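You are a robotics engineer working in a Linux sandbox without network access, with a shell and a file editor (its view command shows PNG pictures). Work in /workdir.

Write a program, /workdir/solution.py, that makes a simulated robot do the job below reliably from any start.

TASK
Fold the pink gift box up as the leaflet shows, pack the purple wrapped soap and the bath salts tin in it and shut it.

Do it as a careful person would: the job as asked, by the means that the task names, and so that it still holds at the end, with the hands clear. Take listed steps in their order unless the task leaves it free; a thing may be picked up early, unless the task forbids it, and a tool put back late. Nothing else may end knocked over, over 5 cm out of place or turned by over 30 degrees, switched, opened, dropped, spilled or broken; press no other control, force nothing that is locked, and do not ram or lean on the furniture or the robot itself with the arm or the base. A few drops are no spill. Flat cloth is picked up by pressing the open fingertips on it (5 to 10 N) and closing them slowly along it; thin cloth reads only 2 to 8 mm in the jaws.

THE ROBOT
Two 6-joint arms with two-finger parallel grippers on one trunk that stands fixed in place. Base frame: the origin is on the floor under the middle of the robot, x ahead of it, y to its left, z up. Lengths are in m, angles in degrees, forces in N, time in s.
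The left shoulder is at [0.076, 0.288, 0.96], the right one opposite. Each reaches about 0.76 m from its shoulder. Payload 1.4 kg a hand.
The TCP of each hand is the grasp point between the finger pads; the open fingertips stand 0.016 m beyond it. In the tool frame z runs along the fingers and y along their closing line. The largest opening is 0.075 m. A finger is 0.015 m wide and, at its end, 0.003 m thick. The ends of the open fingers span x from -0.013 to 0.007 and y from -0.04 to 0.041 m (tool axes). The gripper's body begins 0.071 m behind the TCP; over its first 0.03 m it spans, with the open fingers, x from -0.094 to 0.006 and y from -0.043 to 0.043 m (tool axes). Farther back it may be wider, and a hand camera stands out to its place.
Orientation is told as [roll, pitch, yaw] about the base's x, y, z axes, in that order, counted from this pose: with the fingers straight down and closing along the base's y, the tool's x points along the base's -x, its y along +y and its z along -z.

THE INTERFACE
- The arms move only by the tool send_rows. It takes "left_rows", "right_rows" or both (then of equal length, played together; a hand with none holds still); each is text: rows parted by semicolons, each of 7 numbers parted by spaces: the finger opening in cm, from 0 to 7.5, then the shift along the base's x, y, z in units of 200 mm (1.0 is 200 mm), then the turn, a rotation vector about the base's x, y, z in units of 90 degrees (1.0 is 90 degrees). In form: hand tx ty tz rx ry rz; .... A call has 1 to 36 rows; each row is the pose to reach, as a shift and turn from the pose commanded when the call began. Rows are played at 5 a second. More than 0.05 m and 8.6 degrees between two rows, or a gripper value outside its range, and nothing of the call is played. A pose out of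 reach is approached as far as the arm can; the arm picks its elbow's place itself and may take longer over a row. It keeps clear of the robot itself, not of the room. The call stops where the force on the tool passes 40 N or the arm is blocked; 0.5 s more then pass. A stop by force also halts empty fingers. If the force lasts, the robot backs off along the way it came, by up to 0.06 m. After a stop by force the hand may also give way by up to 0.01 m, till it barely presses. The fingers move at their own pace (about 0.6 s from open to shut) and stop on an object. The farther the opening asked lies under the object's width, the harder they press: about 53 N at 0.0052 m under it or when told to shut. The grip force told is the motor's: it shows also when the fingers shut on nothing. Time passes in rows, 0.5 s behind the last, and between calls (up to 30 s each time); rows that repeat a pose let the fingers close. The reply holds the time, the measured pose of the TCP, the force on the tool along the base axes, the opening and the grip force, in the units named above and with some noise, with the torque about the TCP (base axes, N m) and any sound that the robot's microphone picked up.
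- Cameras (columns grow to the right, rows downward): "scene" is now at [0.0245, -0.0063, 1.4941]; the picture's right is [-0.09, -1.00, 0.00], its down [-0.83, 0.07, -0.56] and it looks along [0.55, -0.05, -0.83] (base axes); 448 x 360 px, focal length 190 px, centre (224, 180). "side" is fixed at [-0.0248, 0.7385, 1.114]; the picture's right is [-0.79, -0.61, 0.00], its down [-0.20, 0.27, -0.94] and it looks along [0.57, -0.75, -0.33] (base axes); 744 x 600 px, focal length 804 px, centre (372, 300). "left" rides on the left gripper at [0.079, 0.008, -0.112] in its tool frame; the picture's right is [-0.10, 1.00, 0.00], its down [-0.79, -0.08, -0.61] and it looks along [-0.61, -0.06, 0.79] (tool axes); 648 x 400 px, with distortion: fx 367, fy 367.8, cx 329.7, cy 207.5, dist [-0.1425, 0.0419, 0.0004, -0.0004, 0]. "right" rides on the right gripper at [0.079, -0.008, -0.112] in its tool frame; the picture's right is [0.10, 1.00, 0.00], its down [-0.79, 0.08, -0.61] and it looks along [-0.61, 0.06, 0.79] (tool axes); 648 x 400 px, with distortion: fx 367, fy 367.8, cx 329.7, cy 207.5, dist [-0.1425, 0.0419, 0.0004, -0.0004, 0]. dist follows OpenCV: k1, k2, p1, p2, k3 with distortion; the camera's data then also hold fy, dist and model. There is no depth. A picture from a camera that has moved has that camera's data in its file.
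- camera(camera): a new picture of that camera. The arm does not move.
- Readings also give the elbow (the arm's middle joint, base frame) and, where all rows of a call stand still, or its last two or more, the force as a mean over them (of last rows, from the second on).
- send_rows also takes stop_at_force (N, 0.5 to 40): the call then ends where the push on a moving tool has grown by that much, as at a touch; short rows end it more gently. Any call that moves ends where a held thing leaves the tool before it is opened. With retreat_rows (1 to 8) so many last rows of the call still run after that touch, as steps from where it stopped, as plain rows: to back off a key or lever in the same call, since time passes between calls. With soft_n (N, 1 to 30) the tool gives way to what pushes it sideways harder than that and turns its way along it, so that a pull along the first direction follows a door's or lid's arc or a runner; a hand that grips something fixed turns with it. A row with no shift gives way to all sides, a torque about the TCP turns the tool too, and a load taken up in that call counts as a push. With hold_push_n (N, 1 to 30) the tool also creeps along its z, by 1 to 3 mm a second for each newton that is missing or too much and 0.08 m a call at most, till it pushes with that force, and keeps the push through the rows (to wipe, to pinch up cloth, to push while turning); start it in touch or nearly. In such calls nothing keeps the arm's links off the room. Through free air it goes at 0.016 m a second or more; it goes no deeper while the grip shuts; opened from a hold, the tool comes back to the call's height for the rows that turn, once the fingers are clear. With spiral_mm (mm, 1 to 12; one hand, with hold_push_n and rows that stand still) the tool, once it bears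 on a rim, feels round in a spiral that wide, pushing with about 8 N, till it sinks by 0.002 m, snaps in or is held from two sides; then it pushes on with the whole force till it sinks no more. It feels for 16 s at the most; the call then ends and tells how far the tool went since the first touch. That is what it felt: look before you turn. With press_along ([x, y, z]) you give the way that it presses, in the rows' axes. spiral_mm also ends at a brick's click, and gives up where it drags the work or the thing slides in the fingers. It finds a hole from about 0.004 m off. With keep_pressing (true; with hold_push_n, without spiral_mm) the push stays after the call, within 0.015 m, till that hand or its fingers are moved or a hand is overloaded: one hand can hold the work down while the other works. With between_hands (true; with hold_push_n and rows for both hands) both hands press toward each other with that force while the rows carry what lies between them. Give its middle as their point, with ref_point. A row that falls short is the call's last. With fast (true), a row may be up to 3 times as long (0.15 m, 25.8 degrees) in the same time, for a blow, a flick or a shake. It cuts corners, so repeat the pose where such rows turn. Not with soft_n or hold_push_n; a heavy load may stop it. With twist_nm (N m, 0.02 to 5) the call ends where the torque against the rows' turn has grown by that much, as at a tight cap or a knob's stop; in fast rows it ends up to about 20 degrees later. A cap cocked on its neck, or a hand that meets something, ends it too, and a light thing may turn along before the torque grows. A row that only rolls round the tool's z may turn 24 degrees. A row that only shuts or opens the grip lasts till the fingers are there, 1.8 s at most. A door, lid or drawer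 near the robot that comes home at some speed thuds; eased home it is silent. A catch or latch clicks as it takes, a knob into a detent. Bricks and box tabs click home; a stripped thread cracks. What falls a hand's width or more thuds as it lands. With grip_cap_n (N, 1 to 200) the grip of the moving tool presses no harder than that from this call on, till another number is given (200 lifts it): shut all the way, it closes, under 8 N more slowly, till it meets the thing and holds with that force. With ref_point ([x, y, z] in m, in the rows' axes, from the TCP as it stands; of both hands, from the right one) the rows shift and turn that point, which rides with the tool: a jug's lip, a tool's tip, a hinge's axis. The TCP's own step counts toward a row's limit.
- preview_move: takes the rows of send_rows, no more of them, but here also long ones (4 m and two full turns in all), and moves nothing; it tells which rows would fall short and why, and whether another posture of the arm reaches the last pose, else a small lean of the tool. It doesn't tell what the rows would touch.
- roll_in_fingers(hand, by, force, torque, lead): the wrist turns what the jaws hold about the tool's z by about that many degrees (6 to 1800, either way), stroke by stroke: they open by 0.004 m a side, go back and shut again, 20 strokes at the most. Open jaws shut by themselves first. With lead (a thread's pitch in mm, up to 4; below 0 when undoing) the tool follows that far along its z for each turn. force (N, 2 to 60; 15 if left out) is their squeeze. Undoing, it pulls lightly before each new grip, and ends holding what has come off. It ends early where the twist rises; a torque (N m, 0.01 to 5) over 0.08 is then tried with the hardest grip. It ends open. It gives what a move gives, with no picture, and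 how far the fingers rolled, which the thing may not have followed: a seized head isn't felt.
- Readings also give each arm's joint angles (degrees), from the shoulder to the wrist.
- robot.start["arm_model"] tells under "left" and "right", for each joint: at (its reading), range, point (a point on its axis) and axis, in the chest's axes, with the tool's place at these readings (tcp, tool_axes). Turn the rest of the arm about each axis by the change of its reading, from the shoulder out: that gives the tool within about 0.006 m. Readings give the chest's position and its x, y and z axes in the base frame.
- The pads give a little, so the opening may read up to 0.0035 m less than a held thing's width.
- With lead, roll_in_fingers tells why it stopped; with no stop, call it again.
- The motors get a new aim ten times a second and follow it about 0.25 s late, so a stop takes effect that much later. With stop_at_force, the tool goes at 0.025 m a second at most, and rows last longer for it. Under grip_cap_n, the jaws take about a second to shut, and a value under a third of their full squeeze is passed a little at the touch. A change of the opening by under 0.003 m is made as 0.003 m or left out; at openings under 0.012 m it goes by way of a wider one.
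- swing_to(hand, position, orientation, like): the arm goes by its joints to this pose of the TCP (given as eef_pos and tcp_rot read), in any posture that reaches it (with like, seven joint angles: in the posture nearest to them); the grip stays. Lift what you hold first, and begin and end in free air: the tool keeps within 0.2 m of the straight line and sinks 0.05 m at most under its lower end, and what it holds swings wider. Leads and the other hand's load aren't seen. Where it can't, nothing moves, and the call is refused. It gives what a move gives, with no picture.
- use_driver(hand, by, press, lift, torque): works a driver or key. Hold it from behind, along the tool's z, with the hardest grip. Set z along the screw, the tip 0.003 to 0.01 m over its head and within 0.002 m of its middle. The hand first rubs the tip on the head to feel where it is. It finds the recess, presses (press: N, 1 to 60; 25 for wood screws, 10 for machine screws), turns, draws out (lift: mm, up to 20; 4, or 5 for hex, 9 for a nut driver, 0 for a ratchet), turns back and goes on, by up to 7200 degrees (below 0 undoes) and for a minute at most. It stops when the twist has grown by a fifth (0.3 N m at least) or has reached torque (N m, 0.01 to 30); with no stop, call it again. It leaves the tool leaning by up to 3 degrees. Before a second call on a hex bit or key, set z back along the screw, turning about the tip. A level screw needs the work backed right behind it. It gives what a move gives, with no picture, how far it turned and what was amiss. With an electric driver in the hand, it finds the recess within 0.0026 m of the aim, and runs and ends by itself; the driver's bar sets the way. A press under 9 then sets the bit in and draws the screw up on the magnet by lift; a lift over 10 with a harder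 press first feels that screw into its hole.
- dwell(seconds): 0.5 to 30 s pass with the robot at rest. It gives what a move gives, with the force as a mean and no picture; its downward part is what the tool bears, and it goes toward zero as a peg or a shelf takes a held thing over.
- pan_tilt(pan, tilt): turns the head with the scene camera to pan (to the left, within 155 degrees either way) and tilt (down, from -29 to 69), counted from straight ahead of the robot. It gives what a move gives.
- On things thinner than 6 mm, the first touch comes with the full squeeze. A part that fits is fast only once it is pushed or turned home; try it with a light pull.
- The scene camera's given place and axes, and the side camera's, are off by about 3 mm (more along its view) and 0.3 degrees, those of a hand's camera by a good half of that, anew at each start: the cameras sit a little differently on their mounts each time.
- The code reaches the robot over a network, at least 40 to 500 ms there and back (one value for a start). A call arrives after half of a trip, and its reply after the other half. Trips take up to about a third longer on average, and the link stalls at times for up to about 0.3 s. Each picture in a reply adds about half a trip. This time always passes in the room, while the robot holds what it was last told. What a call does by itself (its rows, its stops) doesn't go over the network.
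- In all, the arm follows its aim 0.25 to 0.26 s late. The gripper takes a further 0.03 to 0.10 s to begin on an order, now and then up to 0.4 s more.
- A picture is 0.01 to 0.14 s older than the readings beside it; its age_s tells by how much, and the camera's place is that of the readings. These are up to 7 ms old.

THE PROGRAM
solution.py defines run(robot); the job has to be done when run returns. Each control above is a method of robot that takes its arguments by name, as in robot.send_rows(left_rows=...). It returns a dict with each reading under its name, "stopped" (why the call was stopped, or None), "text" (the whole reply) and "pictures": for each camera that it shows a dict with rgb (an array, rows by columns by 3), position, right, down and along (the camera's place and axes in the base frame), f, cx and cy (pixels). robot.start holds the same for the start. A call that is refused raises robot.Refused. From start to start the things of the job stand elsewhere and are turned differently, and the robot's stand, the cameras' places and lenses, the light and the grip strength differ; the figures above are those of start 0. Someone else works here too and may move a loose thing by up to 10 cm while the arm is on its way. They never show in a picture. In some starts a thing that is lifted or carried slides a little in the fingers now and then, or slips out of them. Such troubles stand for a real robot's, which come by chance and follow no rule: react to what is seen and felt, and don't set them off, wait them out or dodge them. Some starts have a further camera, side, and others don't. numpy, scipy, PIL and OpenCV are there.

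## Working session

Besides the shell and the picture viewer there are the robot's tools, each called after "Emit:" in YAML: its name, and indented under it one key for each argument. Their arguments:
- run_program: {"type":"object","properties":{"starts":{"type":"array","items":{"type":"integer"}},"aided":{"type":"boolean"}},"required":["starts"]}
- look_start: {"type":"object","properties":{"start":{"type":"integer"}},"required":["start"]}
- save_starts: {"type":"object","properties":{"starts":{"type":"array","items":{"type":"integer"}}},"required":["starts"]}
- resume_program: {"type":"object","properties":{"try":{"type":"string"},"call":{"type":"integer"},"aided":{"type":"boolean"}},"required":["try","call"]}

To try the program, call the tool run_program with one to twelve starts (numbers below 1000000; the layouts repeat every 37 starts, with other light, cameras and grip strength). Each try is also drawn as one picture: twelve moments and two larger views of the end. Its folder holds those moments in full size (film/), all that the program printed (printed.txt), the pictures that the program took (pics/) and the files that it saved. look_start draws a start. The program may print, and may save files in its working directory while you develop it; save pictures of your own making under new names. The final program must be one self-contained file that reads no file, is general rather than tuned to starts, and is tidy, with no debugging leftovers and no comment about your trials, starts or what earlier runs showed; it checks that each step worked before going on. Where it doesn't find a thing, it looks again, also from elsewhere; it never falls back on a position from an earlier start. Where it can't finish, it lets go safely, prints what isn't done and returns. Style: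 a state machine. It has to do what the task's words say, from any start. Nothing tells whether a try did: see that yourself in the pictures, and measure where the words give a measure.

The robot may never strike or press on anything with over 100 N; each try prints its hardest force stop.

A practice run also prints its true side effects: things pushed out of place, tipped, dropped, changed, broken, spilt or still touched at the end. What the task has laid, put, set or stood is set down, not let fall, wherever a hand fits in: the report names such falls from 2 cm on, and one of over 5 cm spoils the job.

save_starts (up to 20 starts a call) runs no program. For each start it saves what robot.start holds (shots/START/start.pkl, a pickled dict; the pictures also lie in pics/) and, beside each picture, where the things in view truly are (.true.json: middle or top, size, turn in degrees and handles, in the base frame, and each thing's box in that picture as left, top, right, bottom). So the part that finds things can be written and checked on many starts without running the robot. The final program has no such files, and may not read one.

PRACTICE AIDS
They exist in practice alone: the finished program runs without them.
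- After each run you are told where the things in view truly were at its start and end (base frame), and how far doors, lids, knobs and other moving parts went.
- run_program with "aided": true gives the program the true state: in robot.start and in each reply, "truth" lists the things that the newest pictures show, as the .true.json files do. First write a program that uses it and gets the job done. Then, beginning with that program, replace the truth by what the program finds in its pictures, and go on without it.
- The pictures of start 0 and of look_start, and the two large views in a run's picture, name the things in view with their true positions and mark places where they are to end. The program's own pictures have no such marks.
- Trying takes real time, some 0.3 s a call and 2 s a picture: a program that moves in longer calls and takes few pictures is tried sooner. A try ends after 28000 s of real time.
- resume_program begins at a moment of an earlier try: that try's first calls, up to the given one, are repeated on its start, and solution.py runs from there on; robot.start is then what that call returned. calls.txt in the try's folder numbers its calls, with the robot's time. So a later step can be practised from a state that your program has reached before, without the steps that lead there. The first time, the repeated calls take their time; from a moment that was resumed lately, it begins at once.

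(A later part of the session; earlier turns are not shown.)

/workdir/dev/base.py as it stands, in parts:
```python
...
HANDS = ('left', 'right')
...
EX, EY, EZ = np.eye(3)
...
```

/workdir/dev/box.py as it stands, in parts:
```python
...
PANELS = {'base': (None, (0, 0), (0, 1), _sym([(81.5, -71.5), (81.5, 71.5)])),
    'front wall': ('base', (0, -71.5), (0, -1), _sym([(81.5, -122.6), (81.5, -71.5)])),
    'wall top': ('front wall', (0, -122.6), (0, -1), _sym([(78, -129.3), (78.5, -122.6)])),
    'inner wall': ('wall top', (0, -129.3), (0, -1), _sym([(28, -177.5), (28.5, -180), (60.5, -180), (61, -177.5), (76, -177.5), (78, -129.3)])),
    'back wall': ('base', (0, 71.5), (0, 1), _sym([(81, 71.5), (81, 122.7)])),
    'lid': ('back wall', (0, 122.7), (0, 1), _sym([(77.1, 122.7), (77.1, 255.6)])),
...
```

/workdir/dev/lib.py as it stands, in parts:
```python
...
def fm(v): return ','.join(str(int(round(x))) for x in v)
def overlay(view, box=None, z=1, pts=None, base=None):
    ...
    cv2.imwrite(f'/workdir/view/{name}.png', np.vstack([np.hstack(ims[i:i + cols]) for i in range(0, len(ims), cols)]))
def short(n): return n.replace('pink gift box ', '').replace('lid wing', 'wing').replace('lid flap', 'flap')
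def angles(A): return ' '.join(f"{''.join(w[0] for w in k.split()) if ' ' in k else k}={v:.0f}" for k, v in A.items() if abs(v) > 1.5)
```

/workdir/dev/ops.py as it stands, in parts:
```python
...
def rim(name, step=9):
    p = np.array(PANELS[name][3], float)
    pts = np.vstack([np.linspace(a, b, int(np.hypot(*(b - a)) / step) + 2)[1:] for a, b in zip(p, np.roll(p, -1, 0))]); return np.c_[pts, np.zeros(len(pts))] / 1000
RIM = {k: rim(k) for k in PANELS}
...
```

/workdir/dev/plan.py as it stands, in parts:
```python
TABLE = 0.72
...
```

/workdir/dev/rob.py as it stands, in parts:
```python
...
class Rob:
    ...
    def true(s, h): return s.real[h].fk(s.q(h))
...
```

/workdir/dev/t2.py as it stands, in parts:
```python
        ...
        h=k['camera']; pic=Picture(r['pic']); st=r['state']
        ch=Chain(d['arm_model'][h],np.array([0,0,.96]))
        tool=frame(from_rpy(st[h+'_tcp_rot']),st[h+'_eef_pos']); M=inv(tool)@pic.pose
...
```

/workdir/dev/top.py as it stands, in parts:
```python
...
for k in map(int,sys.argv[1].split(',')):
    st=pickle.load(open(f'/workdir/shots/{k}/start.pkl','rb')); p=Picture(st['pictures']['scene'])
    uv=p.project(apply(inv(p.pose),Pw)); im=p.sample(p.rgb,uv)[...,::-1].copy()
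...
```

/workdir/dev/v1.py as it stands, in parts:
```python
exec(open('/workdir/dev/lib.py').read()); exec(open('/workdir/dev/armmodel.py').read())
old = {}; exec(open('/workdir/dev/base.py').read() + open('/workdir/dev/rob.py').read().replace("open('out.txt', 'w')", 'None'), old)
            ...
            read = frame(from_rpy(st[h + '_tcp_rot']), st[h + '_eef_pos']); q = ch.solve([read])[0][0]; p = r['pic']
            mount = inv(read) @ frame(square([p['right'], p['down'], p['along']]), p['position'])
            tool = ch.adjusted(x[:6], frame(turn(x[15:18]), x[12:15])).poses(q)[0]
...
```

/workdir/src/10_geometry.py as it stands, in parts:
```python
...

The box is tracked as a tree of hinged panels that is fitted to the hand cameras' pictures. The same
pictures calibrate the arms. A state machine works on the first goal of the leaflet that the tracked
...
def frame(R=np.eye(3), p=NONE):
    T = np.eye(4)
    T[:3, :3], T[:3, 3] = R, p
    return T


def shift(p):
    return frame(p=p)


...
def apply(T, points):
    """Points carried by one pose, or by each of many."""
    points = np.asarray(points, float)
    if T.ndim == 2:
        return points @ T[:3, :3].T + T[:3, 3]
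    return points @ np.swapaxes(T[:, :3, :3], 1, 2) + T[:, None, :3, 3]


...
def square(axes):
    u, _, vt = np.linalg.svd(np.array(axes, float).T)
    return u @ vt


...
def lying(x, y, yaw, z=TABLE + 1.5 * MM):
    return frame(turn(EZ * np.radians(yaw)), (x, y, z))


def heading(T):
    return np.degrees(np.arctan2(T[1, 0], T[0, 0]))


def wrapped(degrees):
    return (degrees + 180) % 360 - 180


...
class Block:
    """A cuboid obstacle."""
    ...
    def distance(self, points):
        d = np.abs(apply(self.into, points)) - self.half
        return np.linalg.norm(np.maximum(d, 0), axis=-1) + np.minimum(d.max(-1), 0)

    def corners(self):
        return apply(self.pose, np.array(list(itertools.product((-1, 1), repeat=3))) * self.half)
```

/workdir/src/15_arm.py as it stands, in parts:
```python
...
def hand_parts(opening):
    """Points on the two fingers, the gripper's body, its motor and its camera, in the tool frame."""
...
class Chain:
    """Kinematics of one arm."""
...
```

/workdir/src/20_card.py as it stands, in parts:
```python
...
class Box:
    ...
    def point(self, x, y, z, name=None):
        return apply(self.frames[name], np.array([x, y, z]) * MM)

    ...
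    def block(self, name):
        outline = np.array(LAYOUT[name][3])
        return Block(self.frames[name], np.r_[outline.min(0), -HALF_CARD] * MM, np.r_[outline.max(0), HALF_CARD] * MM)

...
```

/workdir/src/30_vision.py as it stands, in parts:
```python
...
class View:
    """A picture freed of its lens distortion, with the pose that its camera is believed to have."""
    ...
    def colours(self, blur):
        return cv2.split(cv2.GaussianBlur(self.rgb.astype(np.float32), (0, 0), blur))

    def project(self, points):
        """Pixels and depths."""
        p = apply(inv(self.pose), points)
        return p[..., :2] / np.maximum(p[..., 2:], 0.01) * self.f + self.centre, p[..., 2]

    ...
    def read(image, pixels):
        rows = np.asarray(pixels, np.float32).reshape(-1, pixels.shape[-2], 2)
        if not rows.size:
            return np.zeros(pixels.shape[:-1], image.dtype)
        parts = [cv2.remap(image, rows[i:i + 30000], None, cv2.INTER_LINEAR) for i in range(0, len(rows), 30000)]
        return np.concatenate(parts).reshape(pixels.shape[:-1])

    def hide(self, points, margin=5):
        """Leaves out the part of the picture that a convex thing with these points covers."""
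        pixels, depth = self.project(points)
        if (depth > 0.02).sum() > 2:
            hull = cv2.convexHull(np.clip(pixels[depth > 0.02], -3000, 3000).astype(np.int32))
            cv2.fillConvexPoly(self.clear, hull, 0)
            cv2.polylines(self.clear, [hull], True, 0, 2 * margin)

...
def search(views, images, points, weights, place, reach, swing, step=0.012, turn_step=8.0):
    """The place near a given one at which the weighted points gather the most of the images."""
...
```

View /workdir/view/a.png

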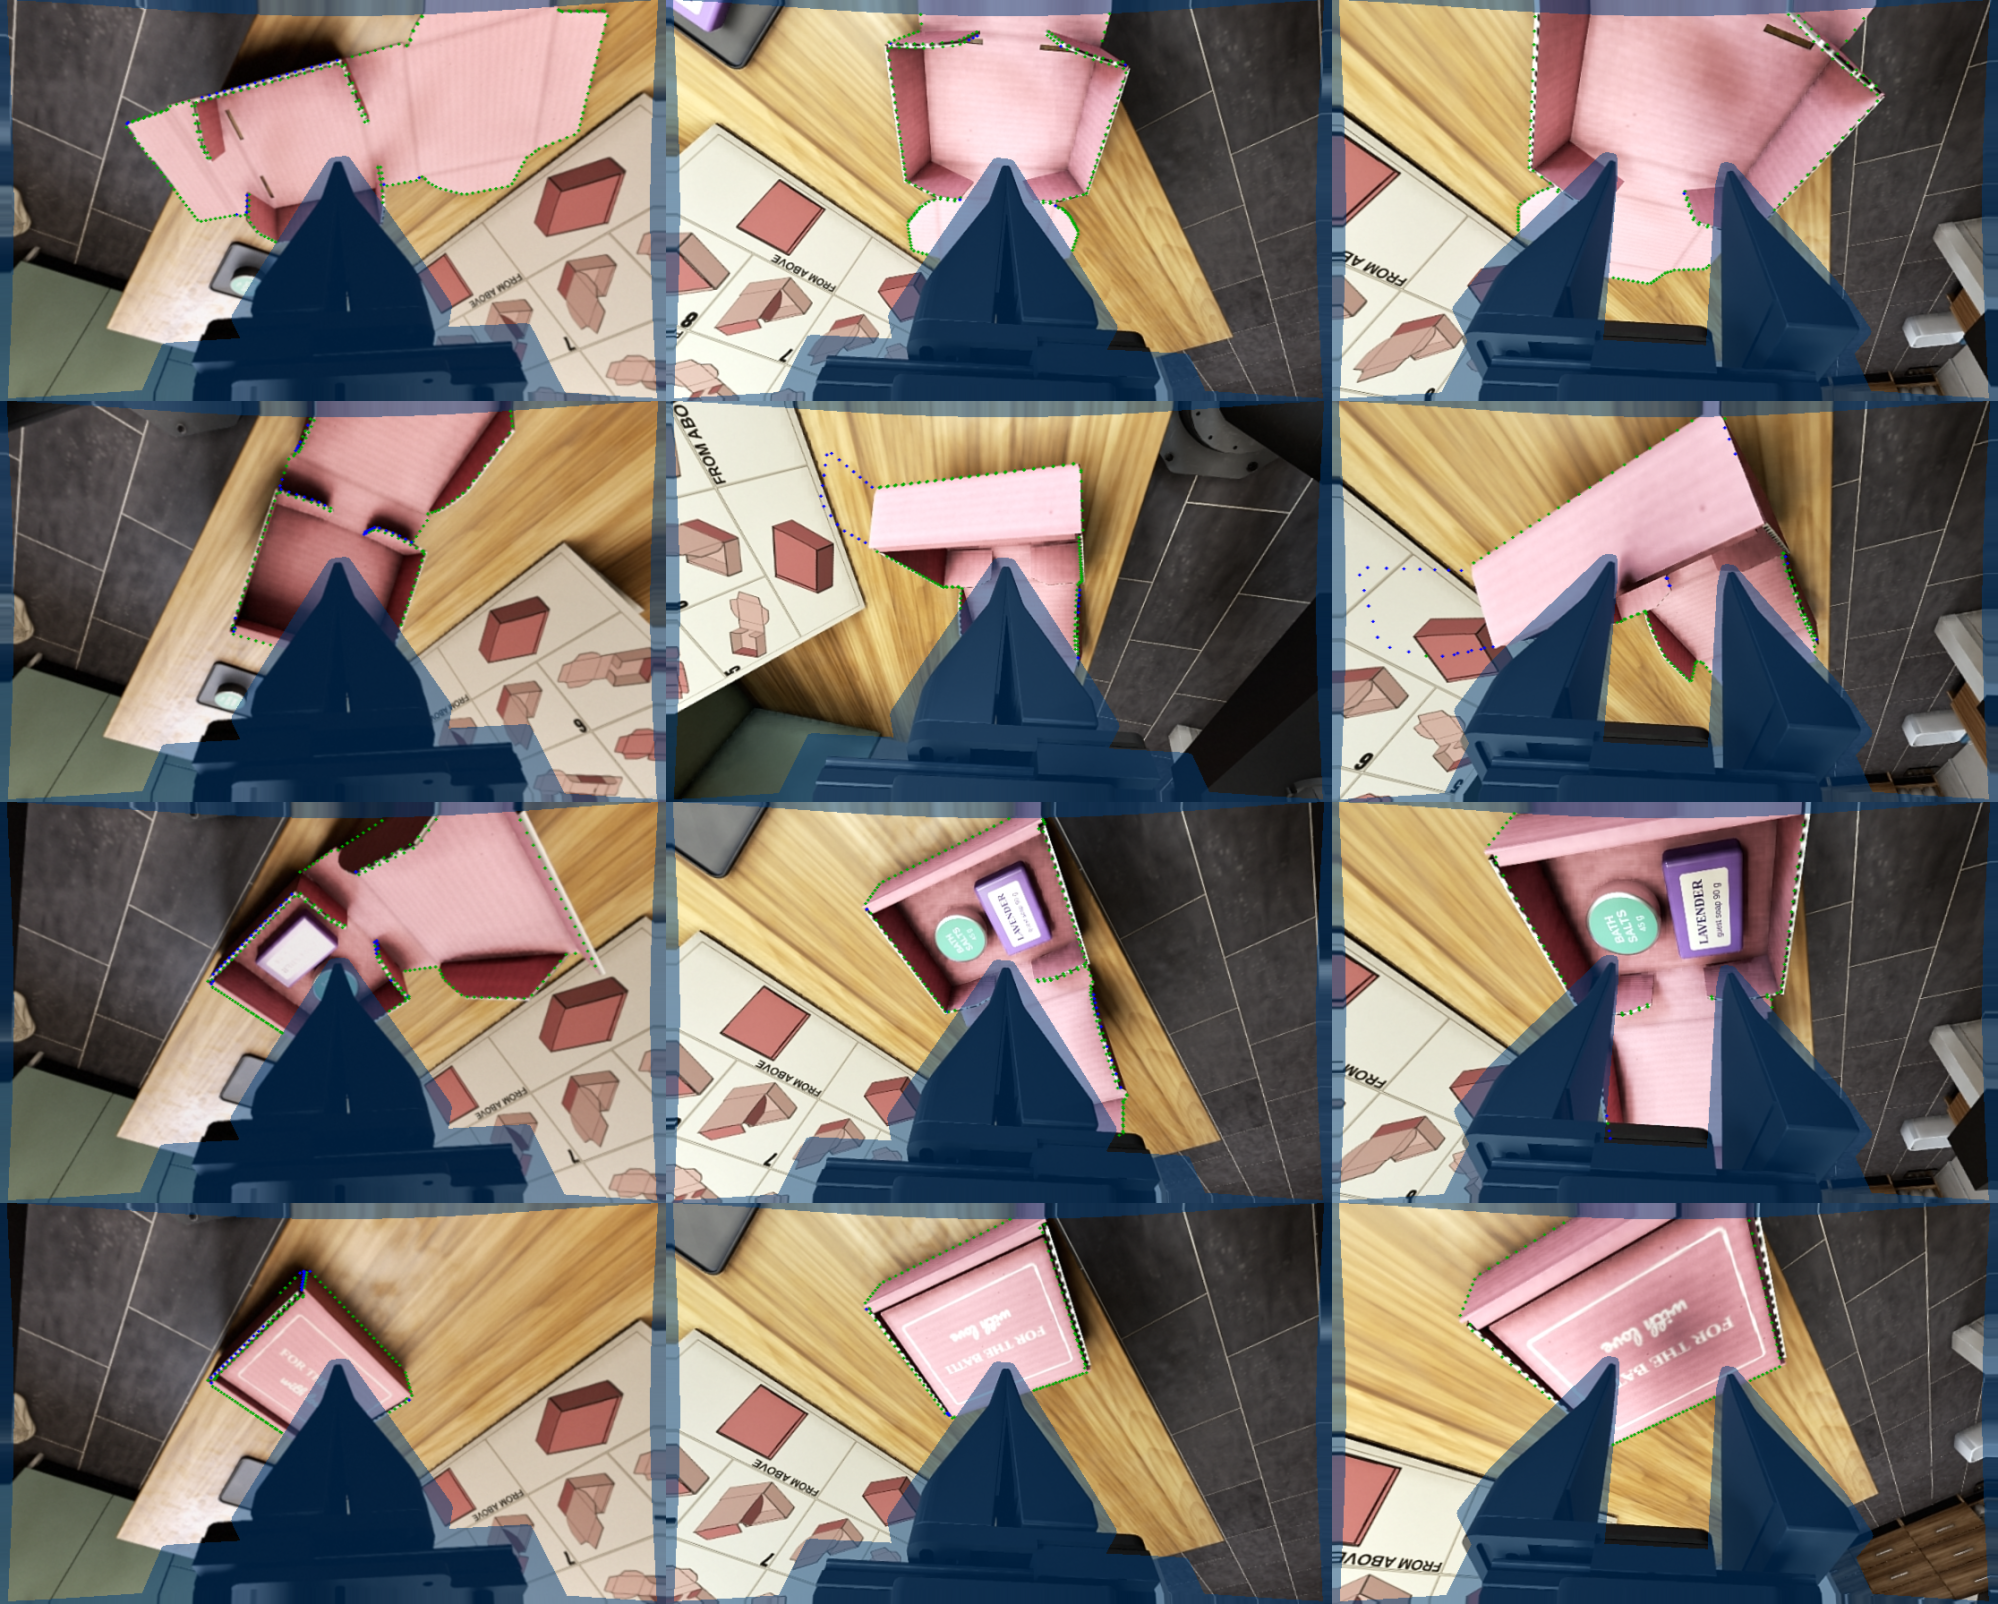

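```bash
cd /workdir; cat > src/35_room.py <<'E'
# ---------------------------------------------------------------- finding the furniture and the blank

LEAFLET = SimpleNamespace(width=0.42, height=0.265, back=0.12)
TRAY = np.array([0.19, 0.14])


def patch(xs, ys):
    return np.array([(x, y, 0.0) for x in xs for y in ys])


def template(*parts):
    """Points and weights from pairs of points and their weight in all."""
    return np.vstack([p for p, _ in parts]), np.concatenate([np.full(len(p), w / len(p)) for p, w in parts])


def woodiness(view):
    r, g, b = view.colours(1.0)
    return np.clip(((r + g) / 2 - b - 48) / 15, -1, 1) * view.clear


def find_table(views):
    """Frame of the table's near edge, where the dark floor ends."""
    along = np.linspace(-0.45, 0.45, 40)
    images = [np.clip((view.colours(1.0)[0] - 135) / 50, -1, 1) * view.clear for view in views]
    parts = template((patch((0.006, 0.02, 0.04), along), 1), (patch((-0.006, -0.02, -0.04), along), -1))
    return search(views, images, *parts, lying(0.3, 0, 0, TABLE), (0.2, 0), 12, turn_step=3)


def find_leaflet(views, table):
    """Frame of the leaflet's foot: paper beyond it, wood before and beside it."""
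    half = LEAFLET.width / 2
    sheet = patch((0.03, 0.1, 0.25, 0.5), np.linspace(0.008 - half, half - 0.008, 14))
    beside = patch((0.03, 0.1, 0.25, 0.4), (-half - 0.01, -half - 0.025, half + 0.01, half + 0.025))
    sheet, beside = (p[:, :1] * [LEAFLET.back, 0, LEAFLET.height] + p * EY for p in (sheet, beside))
    parts = template((sheet, -1), (beside, 0.4), (patch((-0.008, -0.022), np.linspace(-half, half, 16)), 0.6))
    return search(views, [woodiness(view) for view in views], *parts, table @ shift((0.4, 0, 0)), (0.14, 0.35), 24, 0.015)


def outline(size, beyond, count=8):
    x, y = np.asarray(size) / 2 + beyond
    return np.r_[patch((-x, x), np.linspace(-y, y, count)), patch(np.linspace(-x, x, count), (-y, y))]


def find_tray(views, near, reach):
    """Frame of the tray: a rectangle that hides the wood."""
    parts = template((outline(TRAY, -0.008), -0.7), (outline(TRAY, -0.03), -0.3), (outline(TRAY, 0.009), 1))
    return search(views, [woodiness(view) for view in views], *parts, near, reach, 90, 0.015, 10)


def find_blank(views, table):
    """Place of the flat blank: pink within its outline and none round it."""
    box = Box(np.eye(4))
    round_it = RIM.point + RIM.out * 0.012
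    round_it = round_it[np.min([box.block(name).distance(round_it) for name in PANELS], 0) > 0.009]
    parts = template(((RIM.point - RIM.out * 0.008)[::6], 1), (round_it[::2], -1))
    near = lying(table[0, 3] + 0.15, 0.08, 0)
    return search(views, [view.odds for view in views], *parts, near, (0.2, 0.42), 180, 0.02, 9)


E
cat > dev/v2.py <<'E'
exec(open('/workdir/dev/lib.py').read())
ims = []; out = {}
for k in range(37):
    st = pickle.load(open(f'/workdir/shots/{k}/start.pkl', 'rb')); p = st['pictures']['scene']
    T = {t['name']: t for f in glob.glob(f'/workdir/shots/{k}/pics/*.true.json') for t in json.load(open(f))['things']}
    v = View(p, frame(square([p['right'], p['down'], p['along']]), p['position']))
    for h in HANDS:
        ch = Chain(st['arm_model'][h], np.array([0, 0, 0.96])); tool = ch.tool
        for part in hand_parts(0.075): v.hide(apply(tool, part), 3)
        ball = np.r_[np.eye(3), -np.eye(3)] * 0.045
        for a, b in zip(ch.point[1:5], ch.point[2:6]): v.hide(np.r_[a + ball, b + ball], 2)
    t0 = time.time(); table, s1 = find_table([v]); leaf, s2 = find_leaflet([v], table)
    sh = apply(leaf, [(x * LEAFLET.back, y * LEAFLET.width / 2, x * LEAFLET.height) for x in (0, 1) for y in (-1, 1)]); raw = v.clear.copy(); v.hide(sh, 1)
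    tray, s3 = find_tray([v], table @ shift((0.18, -0.1, 0)), (0.18, 0.45)); blank, s4 = find_blank([v], table); t = T['pink gift box']
    f = lambda M: f'{M[0, 3]:.3f} {M[1, 3]:6.3f} {heading(M):4.0f}'
    print(k, f'table {f(table)} {s1:.2f} | leaf {leaf[0,3]-table[0,3]:.3f} {f(leaf)} {s2:.2f} | tray {f(tray)} {s3:.2f} | blank err', fm((blank[:2, 3] - t['centre'][:2]) * 1000), round(wrapped(heading(blank) - t['yaw'])), f'{s4:.2f} {time.time() - t0:.1f}s')
    v.clear = raw
    ims.append(overlay(v, None, 1, np.r_[apply(table, patch((0,), np.linspace(-.5, .5, 30))), sh, apply(tray, outline(TRAY, 0, 3)), Box(blank).rim[::12]])[60:330])
    out[k] = dict(table=table, leaflet=leaf, tray=tray, truth=T)
pickle.dump(out, open('/workdir/dev/layouts.pkl', 'wb'))
sheet(ims[:16], 4, 1792)
E
python3 dev/v2.py
```

```text
0 table 0.308 -0.016    0 0.93 | leaf 0.352 0.660  0.015   10 0.38 | tray 0.515 -0.253    6 0.93 | blank err -4,2 0 0.62 0.4s
1 table 0.260  0.013    0 0.96 | leaf 0.358 0.618  0.102   -2 0.49 | tray 0.410  0.295   77 0.36 | blank err -21,-112 -176 0.75 0.5s
2 table 0.260  0.003    0 0.98 | leaf 0.357 0.617  0.148   -6 0.58 | tray 0.452 -0.150    9 0.61 | blank err 0,-113 178 0.65 0.5s
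3 table 0.252  0.015    0 0.92 | leaf 0.385 0.637  0.143   -6 0.46 | tray 0.455 -0.152  -13 0.87 | blank err 45,-107 -180 0.74 0.5s
4 table 0.359  0.000    0 0.72 | leaf 0.397 0.755 -0.008    9 0.62 | tray 0.545 -0.253    7 0.88 | blank err -65,-99 -179 0.69 0.5s
5 table 0.316  0.012   -1 0.97 | leaf 0.398 0.714  0.001  -14 0.77 | tray 0.526 -0.323   -6 0.91 | blank err -29,-116 177 0.87 0.5s
6 table 0.213 -0.016    0 0.77 | leaf 0.382 0.595  0.119  -10 0.53 | tray 0.400 -0.221    3 0.69 | blank err 51,-104 177 0.84 0.5s
7 table 0.353 -0.016    0 0.69 | leaf 0.392 0.745  0.103    4 0.59 | tray 0.539 -0.205   19 0.65 | blank err -73,107 179 0.63 0.5s
8 table 0.211  0.015    0 0.77 | leaf 0.357 0.567  0.180   -6 0.56 | tray 0.400 -0.164   -5 0.45 | blank err -5,0 0 0.88 0.5s
9 table 0.261 -0.004   -0 1.00 | leaf 0.350 0.611  0.114   -1 0.50 | tray 0.447 -0.225    2 0.78 | blank err -16,-124 -177 0.73 0.5s
10 table 0.260 -0.001   -0 0.98 | leaf 0.362 0.622  0.120   -4 0.35 | tray 0.449 -0.197   -3 0.87 | blank err -15,-114 178 0.65 0.5s
11 table 0.300 -0.008    0 0.87 | leaf 0.370 0.670  0.141    3 0.65 | tray 0.502 -0.150  -22 0.72 | blank err -9,3 1 0.73 0.5s
12 table 0.256 -0.011    0 0.95 | leaf 0.388 0.644  0.086   -8 0.59 | tray 0.464 -0.199   12 0.82 | blank err -6,0 0 0.77 0.5s
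13 table 0.261  0.003   -0 0.95 | leaf 0.383 0.645  0.179    2 0.52 | tray 0.472 -0.120   -8 0.83 | blank err 29,-110 -177 0.74 0.5s
14 table 0.359 -0.001   -0 0.80 | leaf 0.365 0.724  0.076  -13 0.92 | tray 0.565 -0.257    2 0.65 | blank err -1,3 0 0.98 0.5s
15 table 0.309  0.011    0 0.84 | leaf 0.365 0.674  0.057    3 0.82 | tray 0.514 -0.253   -8 0.43 | blank err -2,5 0 0.98 0.5s
16 table 0.357  0.000    0 0.73 | leaf 0.362 0.719  0.107    1 0.63 | tray 0.556 -0.200   -6 0.57 | blank err -37,-106 -177 0.74 0.4s
17 table 0.211 -0.005   -0 0.84 | leaf 0.397 0.607  0.067    9 0.60 | tray 0.417 -0.210    2 0.86 | blank err -3,7 0 0.78 0.5s
18 table 0.212  0.003    0 0.88 | leaf 0.362 0.574  0.056    4 0.56 | tray 0.407 -0.266    7 0.58 | blank err 41,-109 -177 0.81 0.5s
19 table 0.364  0.009    0 0.81 | leaf 0.403 0.767  0.083    5 0.84 | tray 0.562 -0.204    1 0.94 | blank err 6,3 0 0.98 0.4s
20 table 0.409 -0.015   -0 0.72 | leaf 0.388 0.798  0.163   -7 0.81 | tray 0.604 -0.167    9 0.59 | blank err -75,-94 179 0.89 0.5s
21 table 0.213  0.004    0 0.84 | leaf 0.390 0.603  0.060   -5 0.62 | tray 0.454  0.305  -20 0.40 | blank err 0,6 0 0.95 0.5s
22 table 0.257  0.015    0 1.00 | leaf 0.390 0.647  0.041   -5 0.79 | tray 0.457 -0.292   17 0.86 | blank err -3,9 0 0.97 0.5s
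23 table 0.260  0.009   -1 0.88 | leaf 0.355 0.615  0.198   -3 0.80 | tray 0.444 -0.108   27 0.78 | blank err -3,-5 0 0.76 0.4s
24 table 0.207 -0.001    0 0.85 | leaf 0.367 0.573  0.175   -8 0.53 | tray 0.415 -0.156   -4 0.66 | blank err -31,-110 -176 0.73 0.5s
25 table 0.312  0.009    0 0.79 | leaf 0.388 0.700  0.026    5 0.50 | tray 0.504 -0.247    9 0.83 | blank err -69,-92 -176 0.65 0.5s
26 table 0.308 -0.001    0 0.80 | leaf 0.425 0.733  0.004   29 0.35 | tray 0.515 -0.258  -20 0.43 | blank err -69,-93 -180 0.64 0.5s
27 table 0.356  0.016    0 0.76 | leaf 0.393 0.749  0.219  -19 0.59 | tray 0.558 -0.109  -10 0.69 | blank err -41,-115 -178 0.68 0.4s
28 table 0.355 -0.003   -0 0.91 | leaf 0.370 0.725  0.053   -9 0.82 | tray 0.562 -0.247    7 0.83 | blank err -4,5 0 0.95 0.5s
29 table 0.260  0.016   -0 0.88 | leaf 0.372 0.632  0.164  -11 0.45 | tray 0.441 -0.202    5 0.52 | blank err -4,1 0 0.59 0.4s
30 table 0.312  0.012    0 0.97 | leaf 0.385 0.697  0.139   -2 0.45 | tray 0.499 -0.164  -20 0.78 | blank err 32,-111 -179 0.68 0.5s
31 table 0.209  0.016    0 0.87 | leaf 0.385 0.594  0.091   12 0.91 | tray 0.404 -0.214   -6 0.82 | blank err -10,113 178 0.91 0.4s
32 table 0.256 -0.013    0 0.69 | leaf 0.338 0.594  0.032   -1 0.37 | tray 0.450 -0.249    5 0.37 | blank err -46,-116 -178 0.73 0.5s
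33 table 0.361 -0.011    0 0.98 | leaf 0.397 0.758  0.101    4 0.51 | tray 0.550 -0.214   -2 0.86 | blank err -1,-2 1 0.74 0.4s
34 table 0.311  0.016    0 0.89 | leaf 0.373 0.684  0.163   11 0.84 | tray 0.507 -0.102    2 0.46 | blank err 7,-116 178 0.87 0.4s
35 table 0.359  0.016   -0 0.97 | leaf 0.385 0.744 -0.031    4 0.85 | tray 0.565 -0.308   -4 0.96 | blank err -2,-6 0 0.94 0.4s
36 table 0.263 -0.016    0 0.97 | leaf 0.385 0.648  0.104   -8 0.55 | tray 0.448 -0.221  -14 0.62 | blank err -1,-7 1 0.75 0.5s
```

View /workdir/view/a.png

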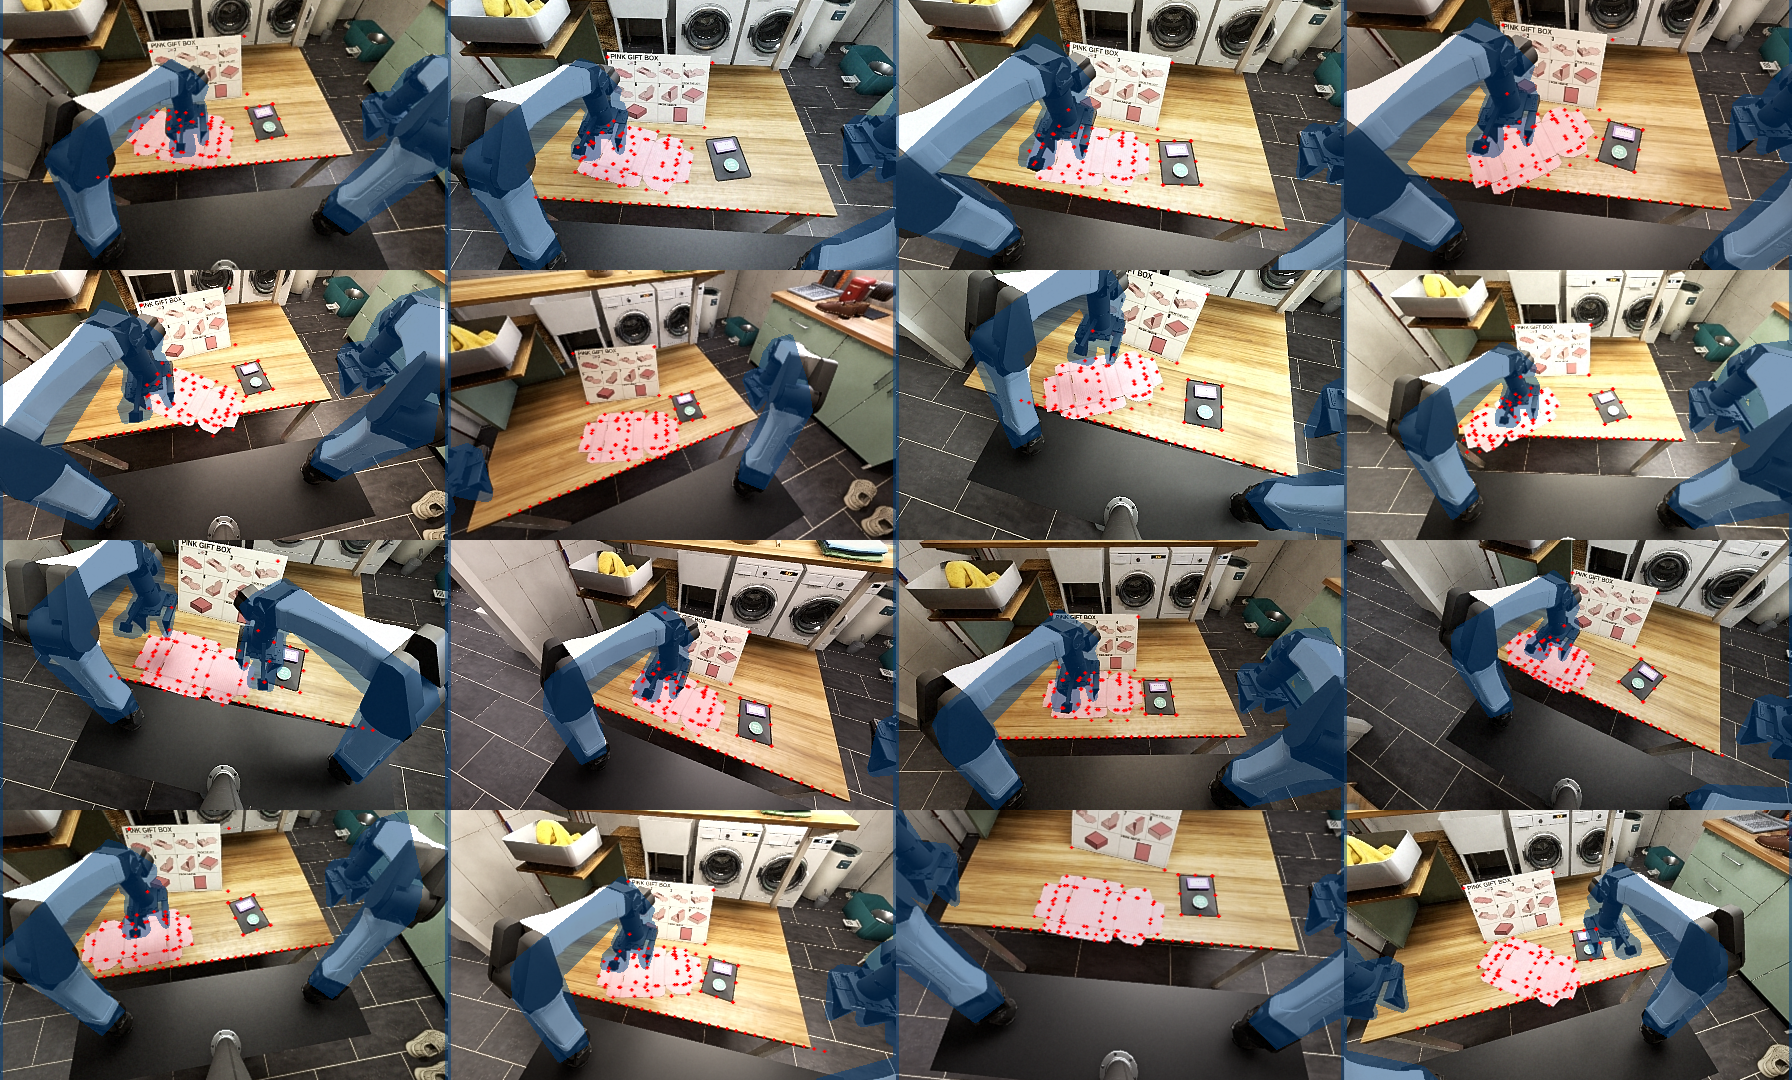

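```bash
cd /workdir; cat > dev/v3.py <<'E'
exec(open('/workdir/dev/lib.py').read())
from scipy.optimize import minimize
L = pickle.load(open('/workdir/dev/layouts.pkl', 'rb')); ims = []
for k in (5, 19, 20, 28, 31, 35):
    st = pickle.load(open(f'/workdir/shots/{k}/start.pkl', 'rb')); vs = []
    for c in ('scene', 'side'):
        p = st['pictures'][c]; vs.append(View(p, frame(square([p['right'], p['down'], p['along']]), p['position'])))
    v = vs[0]; g = cv2.GaussianBlur(v.rgb[..., 2].astype(np.float32), (0, 0), 1.0)
    def pts(x, m):
        F = lying(*x[:3], TABLE); w, h, b = x[3:]; s = np.hypot(h, b); t = np.linspace(0.03, 0.97, 25)
        uv = np.r_[np.c_[t * s, 0 * t + w / 2 + m], np.c_[t * s, 0 * t - w / 2 - m], np.c_[0 * t - m, (t - .5) * w], np.c_[0 * t + s + m, (t - .5) * w]]
        return apply(F, np.c_[uv[:, 0] * b / s, uv[:, 1], uv[:, 0] * h / s])
    def cost(x, m): return -(v.read(g, v.project(pts(x, -m))[0]) - v.read(g, v.project(pts(x, m))[0])).clip(-30, 80).mean()
    F = L[k]['leaflet']; best = None
    for b in (0.05, 0.1, 0.15):
      for w in (0.36, 0.39):
        x = np.array([*F[:2, 3], heading(F), w, 0.26, b]); S = np.array([.01, .01, 2, .01, .01, .01])
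        for m in (0.012, 0.005): r = minimize(lambda d: cost(x + d * S, m), np.zeros(6), method='Nelder-Mead', options=dict(initial_simplex=np.r_[np.zeros((1, 6)), np.eye(6)])); x = x + r.x * S
        if best is None or r.fun < best[0]: best = (r.fun, x)
    print(k, best); ims += [overlay(vs[0], None, 2, pts(best[1], 0))[100:600, 150:770], overlay(vs[1], None, 1, pts(best[1], 0))[:500, :620]]
sheet(ims[:8], 4, 1800)
E
python3 dev/v3.py
```

```text
5 (np.float64(-53.87102508544922), array([  0.715,  -0.002, -13.646,   0.427,   0.262,   0.152]))
19 (np.float64(-64.93853759765625), array([0.767, 0.08 , 5.641, 0.425, 0.277, 0.135]))
20 (np.float64(-63.05156707763672), array([ 0.808,  0.164, -7.669,  0.427,  0.27 ,  0.134]))
28 (np.float64(-61.73493957519531), array([ 0.724,  0.054, -9.002,  0.425,  0.27 ,  0.136]))
31 (np.float64(-71.09272766113281), array([ 0.594,  0.086, 12.712,  0.426,  0.256,  0.161]))
35 (np.float64(-66.1767349243164), array([ 0.744, -0.034,  4.434,  0.422,  0.261,  0.15 ]))
```

View /workdir/view/a.png

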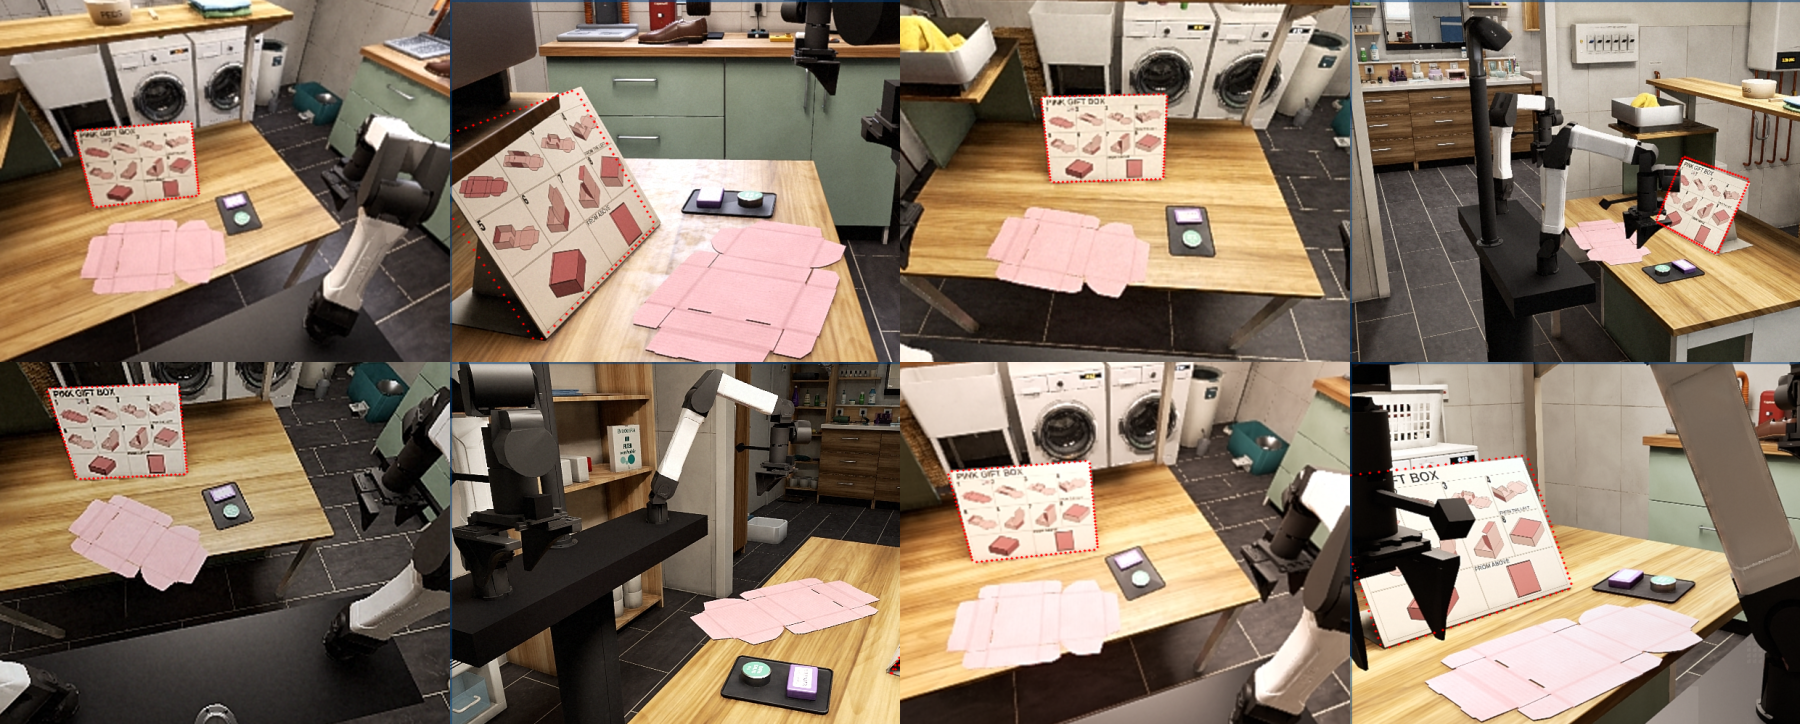

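```bash
cd /workdir; cat > /tmp/c.py <<'E'
exec(open('/workdir/dev/lib.py').read())
ims=[]
B=Block(np.eye(4),(-0.1,-0.42,0.80),(0.125,0.42,0.87)); c=B.corners()
P=np.vstack([np.linspace(a,b,25) for a in c for b in c if (np.abs(a-b)>1e-6).sum()==1])
for k,cam in ((19,'side'),(20,'side'),(1,'scene'),(4,'scene')):
    st=pickle.load(open(f'/workdir/shots/{k}/start.pkl','rb')); p=st['pictures'][cam]; v=View(p,frame(square([p['right'],p['down'],p['along']]),p['position']))
    v.rgb=((v.rgb/255.)**0.5*255).astype(np.uint8)
    ims.append(cv2.resize(overlay(v,None,1,P),(744,600)))
sheet(ims,4,1900)
E
python3 /tmp/c.py; sed -n 1,200p runs/041_start0/out.txt | cut -c1-150 | tail -32; tail -12 runs/042_start0/out.txt | cut -c1-170
```

```text
#1 |l -229,277,211 e 4,2,-1 F 3,1,0 w25 | fw=90 iw=109 lbe=80 lfe=90 ls=88 rbe=71 rs=89 wt=70 | -11,5,0 5 
#2 |r -32,-542,211 e 4,0,-2 F 4,0,0 w30 | fw=90 iw=109 lbe=80 lfe=90 ls=88 rbe=71 rs=89 wt=70 | -11,5,0 5 
box [0.4532 0.1053 5.2532] fw=90 iw=109 lbe=80 lfe=90 ls=88 rbe=71 rs=89 wt=70
{'h': 'left', 'flip': 1, 'tau': 0, 'y': 0, 'room': 1.88, 'score': 1.09}
4 [-4.5  1.3 12.8] front wall=89.6 wall top=69.7 inner wall=105.9 left side=88.1 right side=88.1 F 0,0,1 M [0.02, 0.0, 0.0] w 12.2 4.0
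  down [-5.1  1.3  7.7] front wall=89.6 wall top=69.8 inner wall=106.1 left side=88.2 right side=88.1 F -2,0,6 M [0.1, 0.01, -0.03] w 12.5
  open front wall=88.8 wall top=68.3 inner wall=97.5 left side=87.8 right side=87.8
7 [-4.4  1.7 15.1] front wall=89.5 wall top=70.3 inner wall=104.4 left side=88.1 right side=88.1 F 2,-2,0 M [0.02, 0.03, -0.03] w 12.9 4.9
  down [-5.3  2.  11.5] front wall=89.5 wall top=70.3 inner wall=104.5 left side=88.2 right side=88.1 F 0,0,7 M [0.08, 0.08, -0.02] w 12.9
  open front wall=88.8 wall top=68.7 inner wall=96.9 left side=87.9 right side=87.9
10 [-4.4  1.3 14. ] front wall=89.9 wall top=72.6 inner wall=107.6 left side=88.4 right side=88.4 F -1,0,0 M [-0.01, 0.04, -0.01] w 8.9 21.1
  down [-5.6  2.  11.8] front wall=89.9 wall top=72.6 inner wall=107.6 left side=88.4 right side=88.4 F 0,-1,8 M [0.01, 0.08, 0.0] w 8.9
  open front wall=89.8 wall top=69.7 inner wall=108.7 left side=88.4 right side=88.3
15 [-4.4  2.4 15.8] front wall=89.8 wall top=73.3 inner wall=106.9 left side=88.5 right side=88.5 F -3,2,0 M [-0.01, -0.02, 0.01] w 8.9 16.7
  down [-4.2  2.8 13.4] front wall=89.8 wall top=73.3 inner wall=106.9 left side=88.5 right side=88.5 F 3,-2,9 M [0.06, 0.05, -0.01] w 8.9
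  open front wall=89.7 wall top=73.1 inner wall=105.8 left side=88.5 right side=88.5
25 [-3.5  2.9 16.6] front wall=89.8 wall top=73.5 inner wall=106.7 left side=88.5 right side=88.5 F -2,0,0 M [-0.03, 0.0, 0.0] w 8.6 30.7
  down [-3.8  2.8 13. ] front wall=89.9 wall top=73.7 inner wall=106.5 left side=88.5 right side=88.5 F -4,2,9 M [0.0, -0.17, -0.01] w 8.6
  open front wall=89.7 wall top=73.4 inner wall=105.4 left side=88.5 right side=88.5
60 [-3.4  2.8 17.9] front wall=89.9 wall top=73.8 inner wall=106.4 left side=88.5 right side=88.5 F -1,2,1 M [-0.02, 0.02, 0.03] w 8.6 52.7
  down [-3.8  2.9 15.4] front wall=89.9 wall top=73.9 inner wall=106.4 left side=88.5 right side=88.5 F -3,1,10 M [-0.01, -0.22, 0.04] w 8.6
  open front wall=89.7 wall top=73.5 inner wall=105.3 left side=88.5 right side=88.5
fw=90 iw=105 lbe=80 lfe=90 ls=88 rbe=71 rfe=90 rs=88 wt=74 | box 1,3,0 5 
#1 |l -233,275,210 e 0,0,-2 F 3,1,0 w20 | fw=90 iw=105 lbe=80 lfe=90 ls=88 rbe=71 rs=88 wt=74 | -10,8,0 5 
#2 |r -34,-542,211 e 2,0,-1 F 0,-1,-1 w30 | fw=90 iw=105 lbe=80 lfe=90 ls=88 rbe=71 rs=88 wt=74 | -10,8,0 5 
box [0.454  0.1083 5.496 ] fw=90 iw=105 lbe=80 lfe=90 ls=88 rbe=71 rs=88 wt=74
{'h': 'left', 'flip': 1, 'tau': 0, 'y': 0, 'room': 1.93, 'score': 1.1}
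5 [-4.6  0.2 52. ] front wall=89.6 wall top=78.0 inner wall=101.0 left side=88.6 right side=88.6 F 0,1,6 M [-0.01, 0.07, 0.03] w 0.0
#14 send_rows stopped=None ['heard: click, click']
10 [-4.8 -0.1 50.5] front wall=89.5 wall top=80.6 inner wall=98.5 left side=88.7 right side=88.7 F -2,1,11 M [-0.01, 0.0, 0.0] w 0.0
15 [-4.9  0.3 49.4] front wall=89.6 wall top=82.8 inner wall=96.4 left side=88.8 right side=88.8 F 3,-1,16 M [0.03, 0.09, 0.01] w 0.0
20 [-5.1 -0.1 47.9] front wall=89.7 wall top=83.9 inner wall=95.2 left side=88.9 right side=88.9 F 2,0,19 M [0.02, 0.13, 0.01] w 0.0
26 [-6.9 -1.2 44.6] front wall=90.4 wall top=90.1 inner wall=89.8 left side=89.3 right side=89.3 F 2,-1,25 M [0.04, 0.1, 0.01] w 0.0
front wall=89.4 wall top=90.4 inner wall=88.8 left side=89.3 right side=89.3
front wall=89.4 wall top=90.4 inner wall=88.8 left side=89.3 right side=89.3
```

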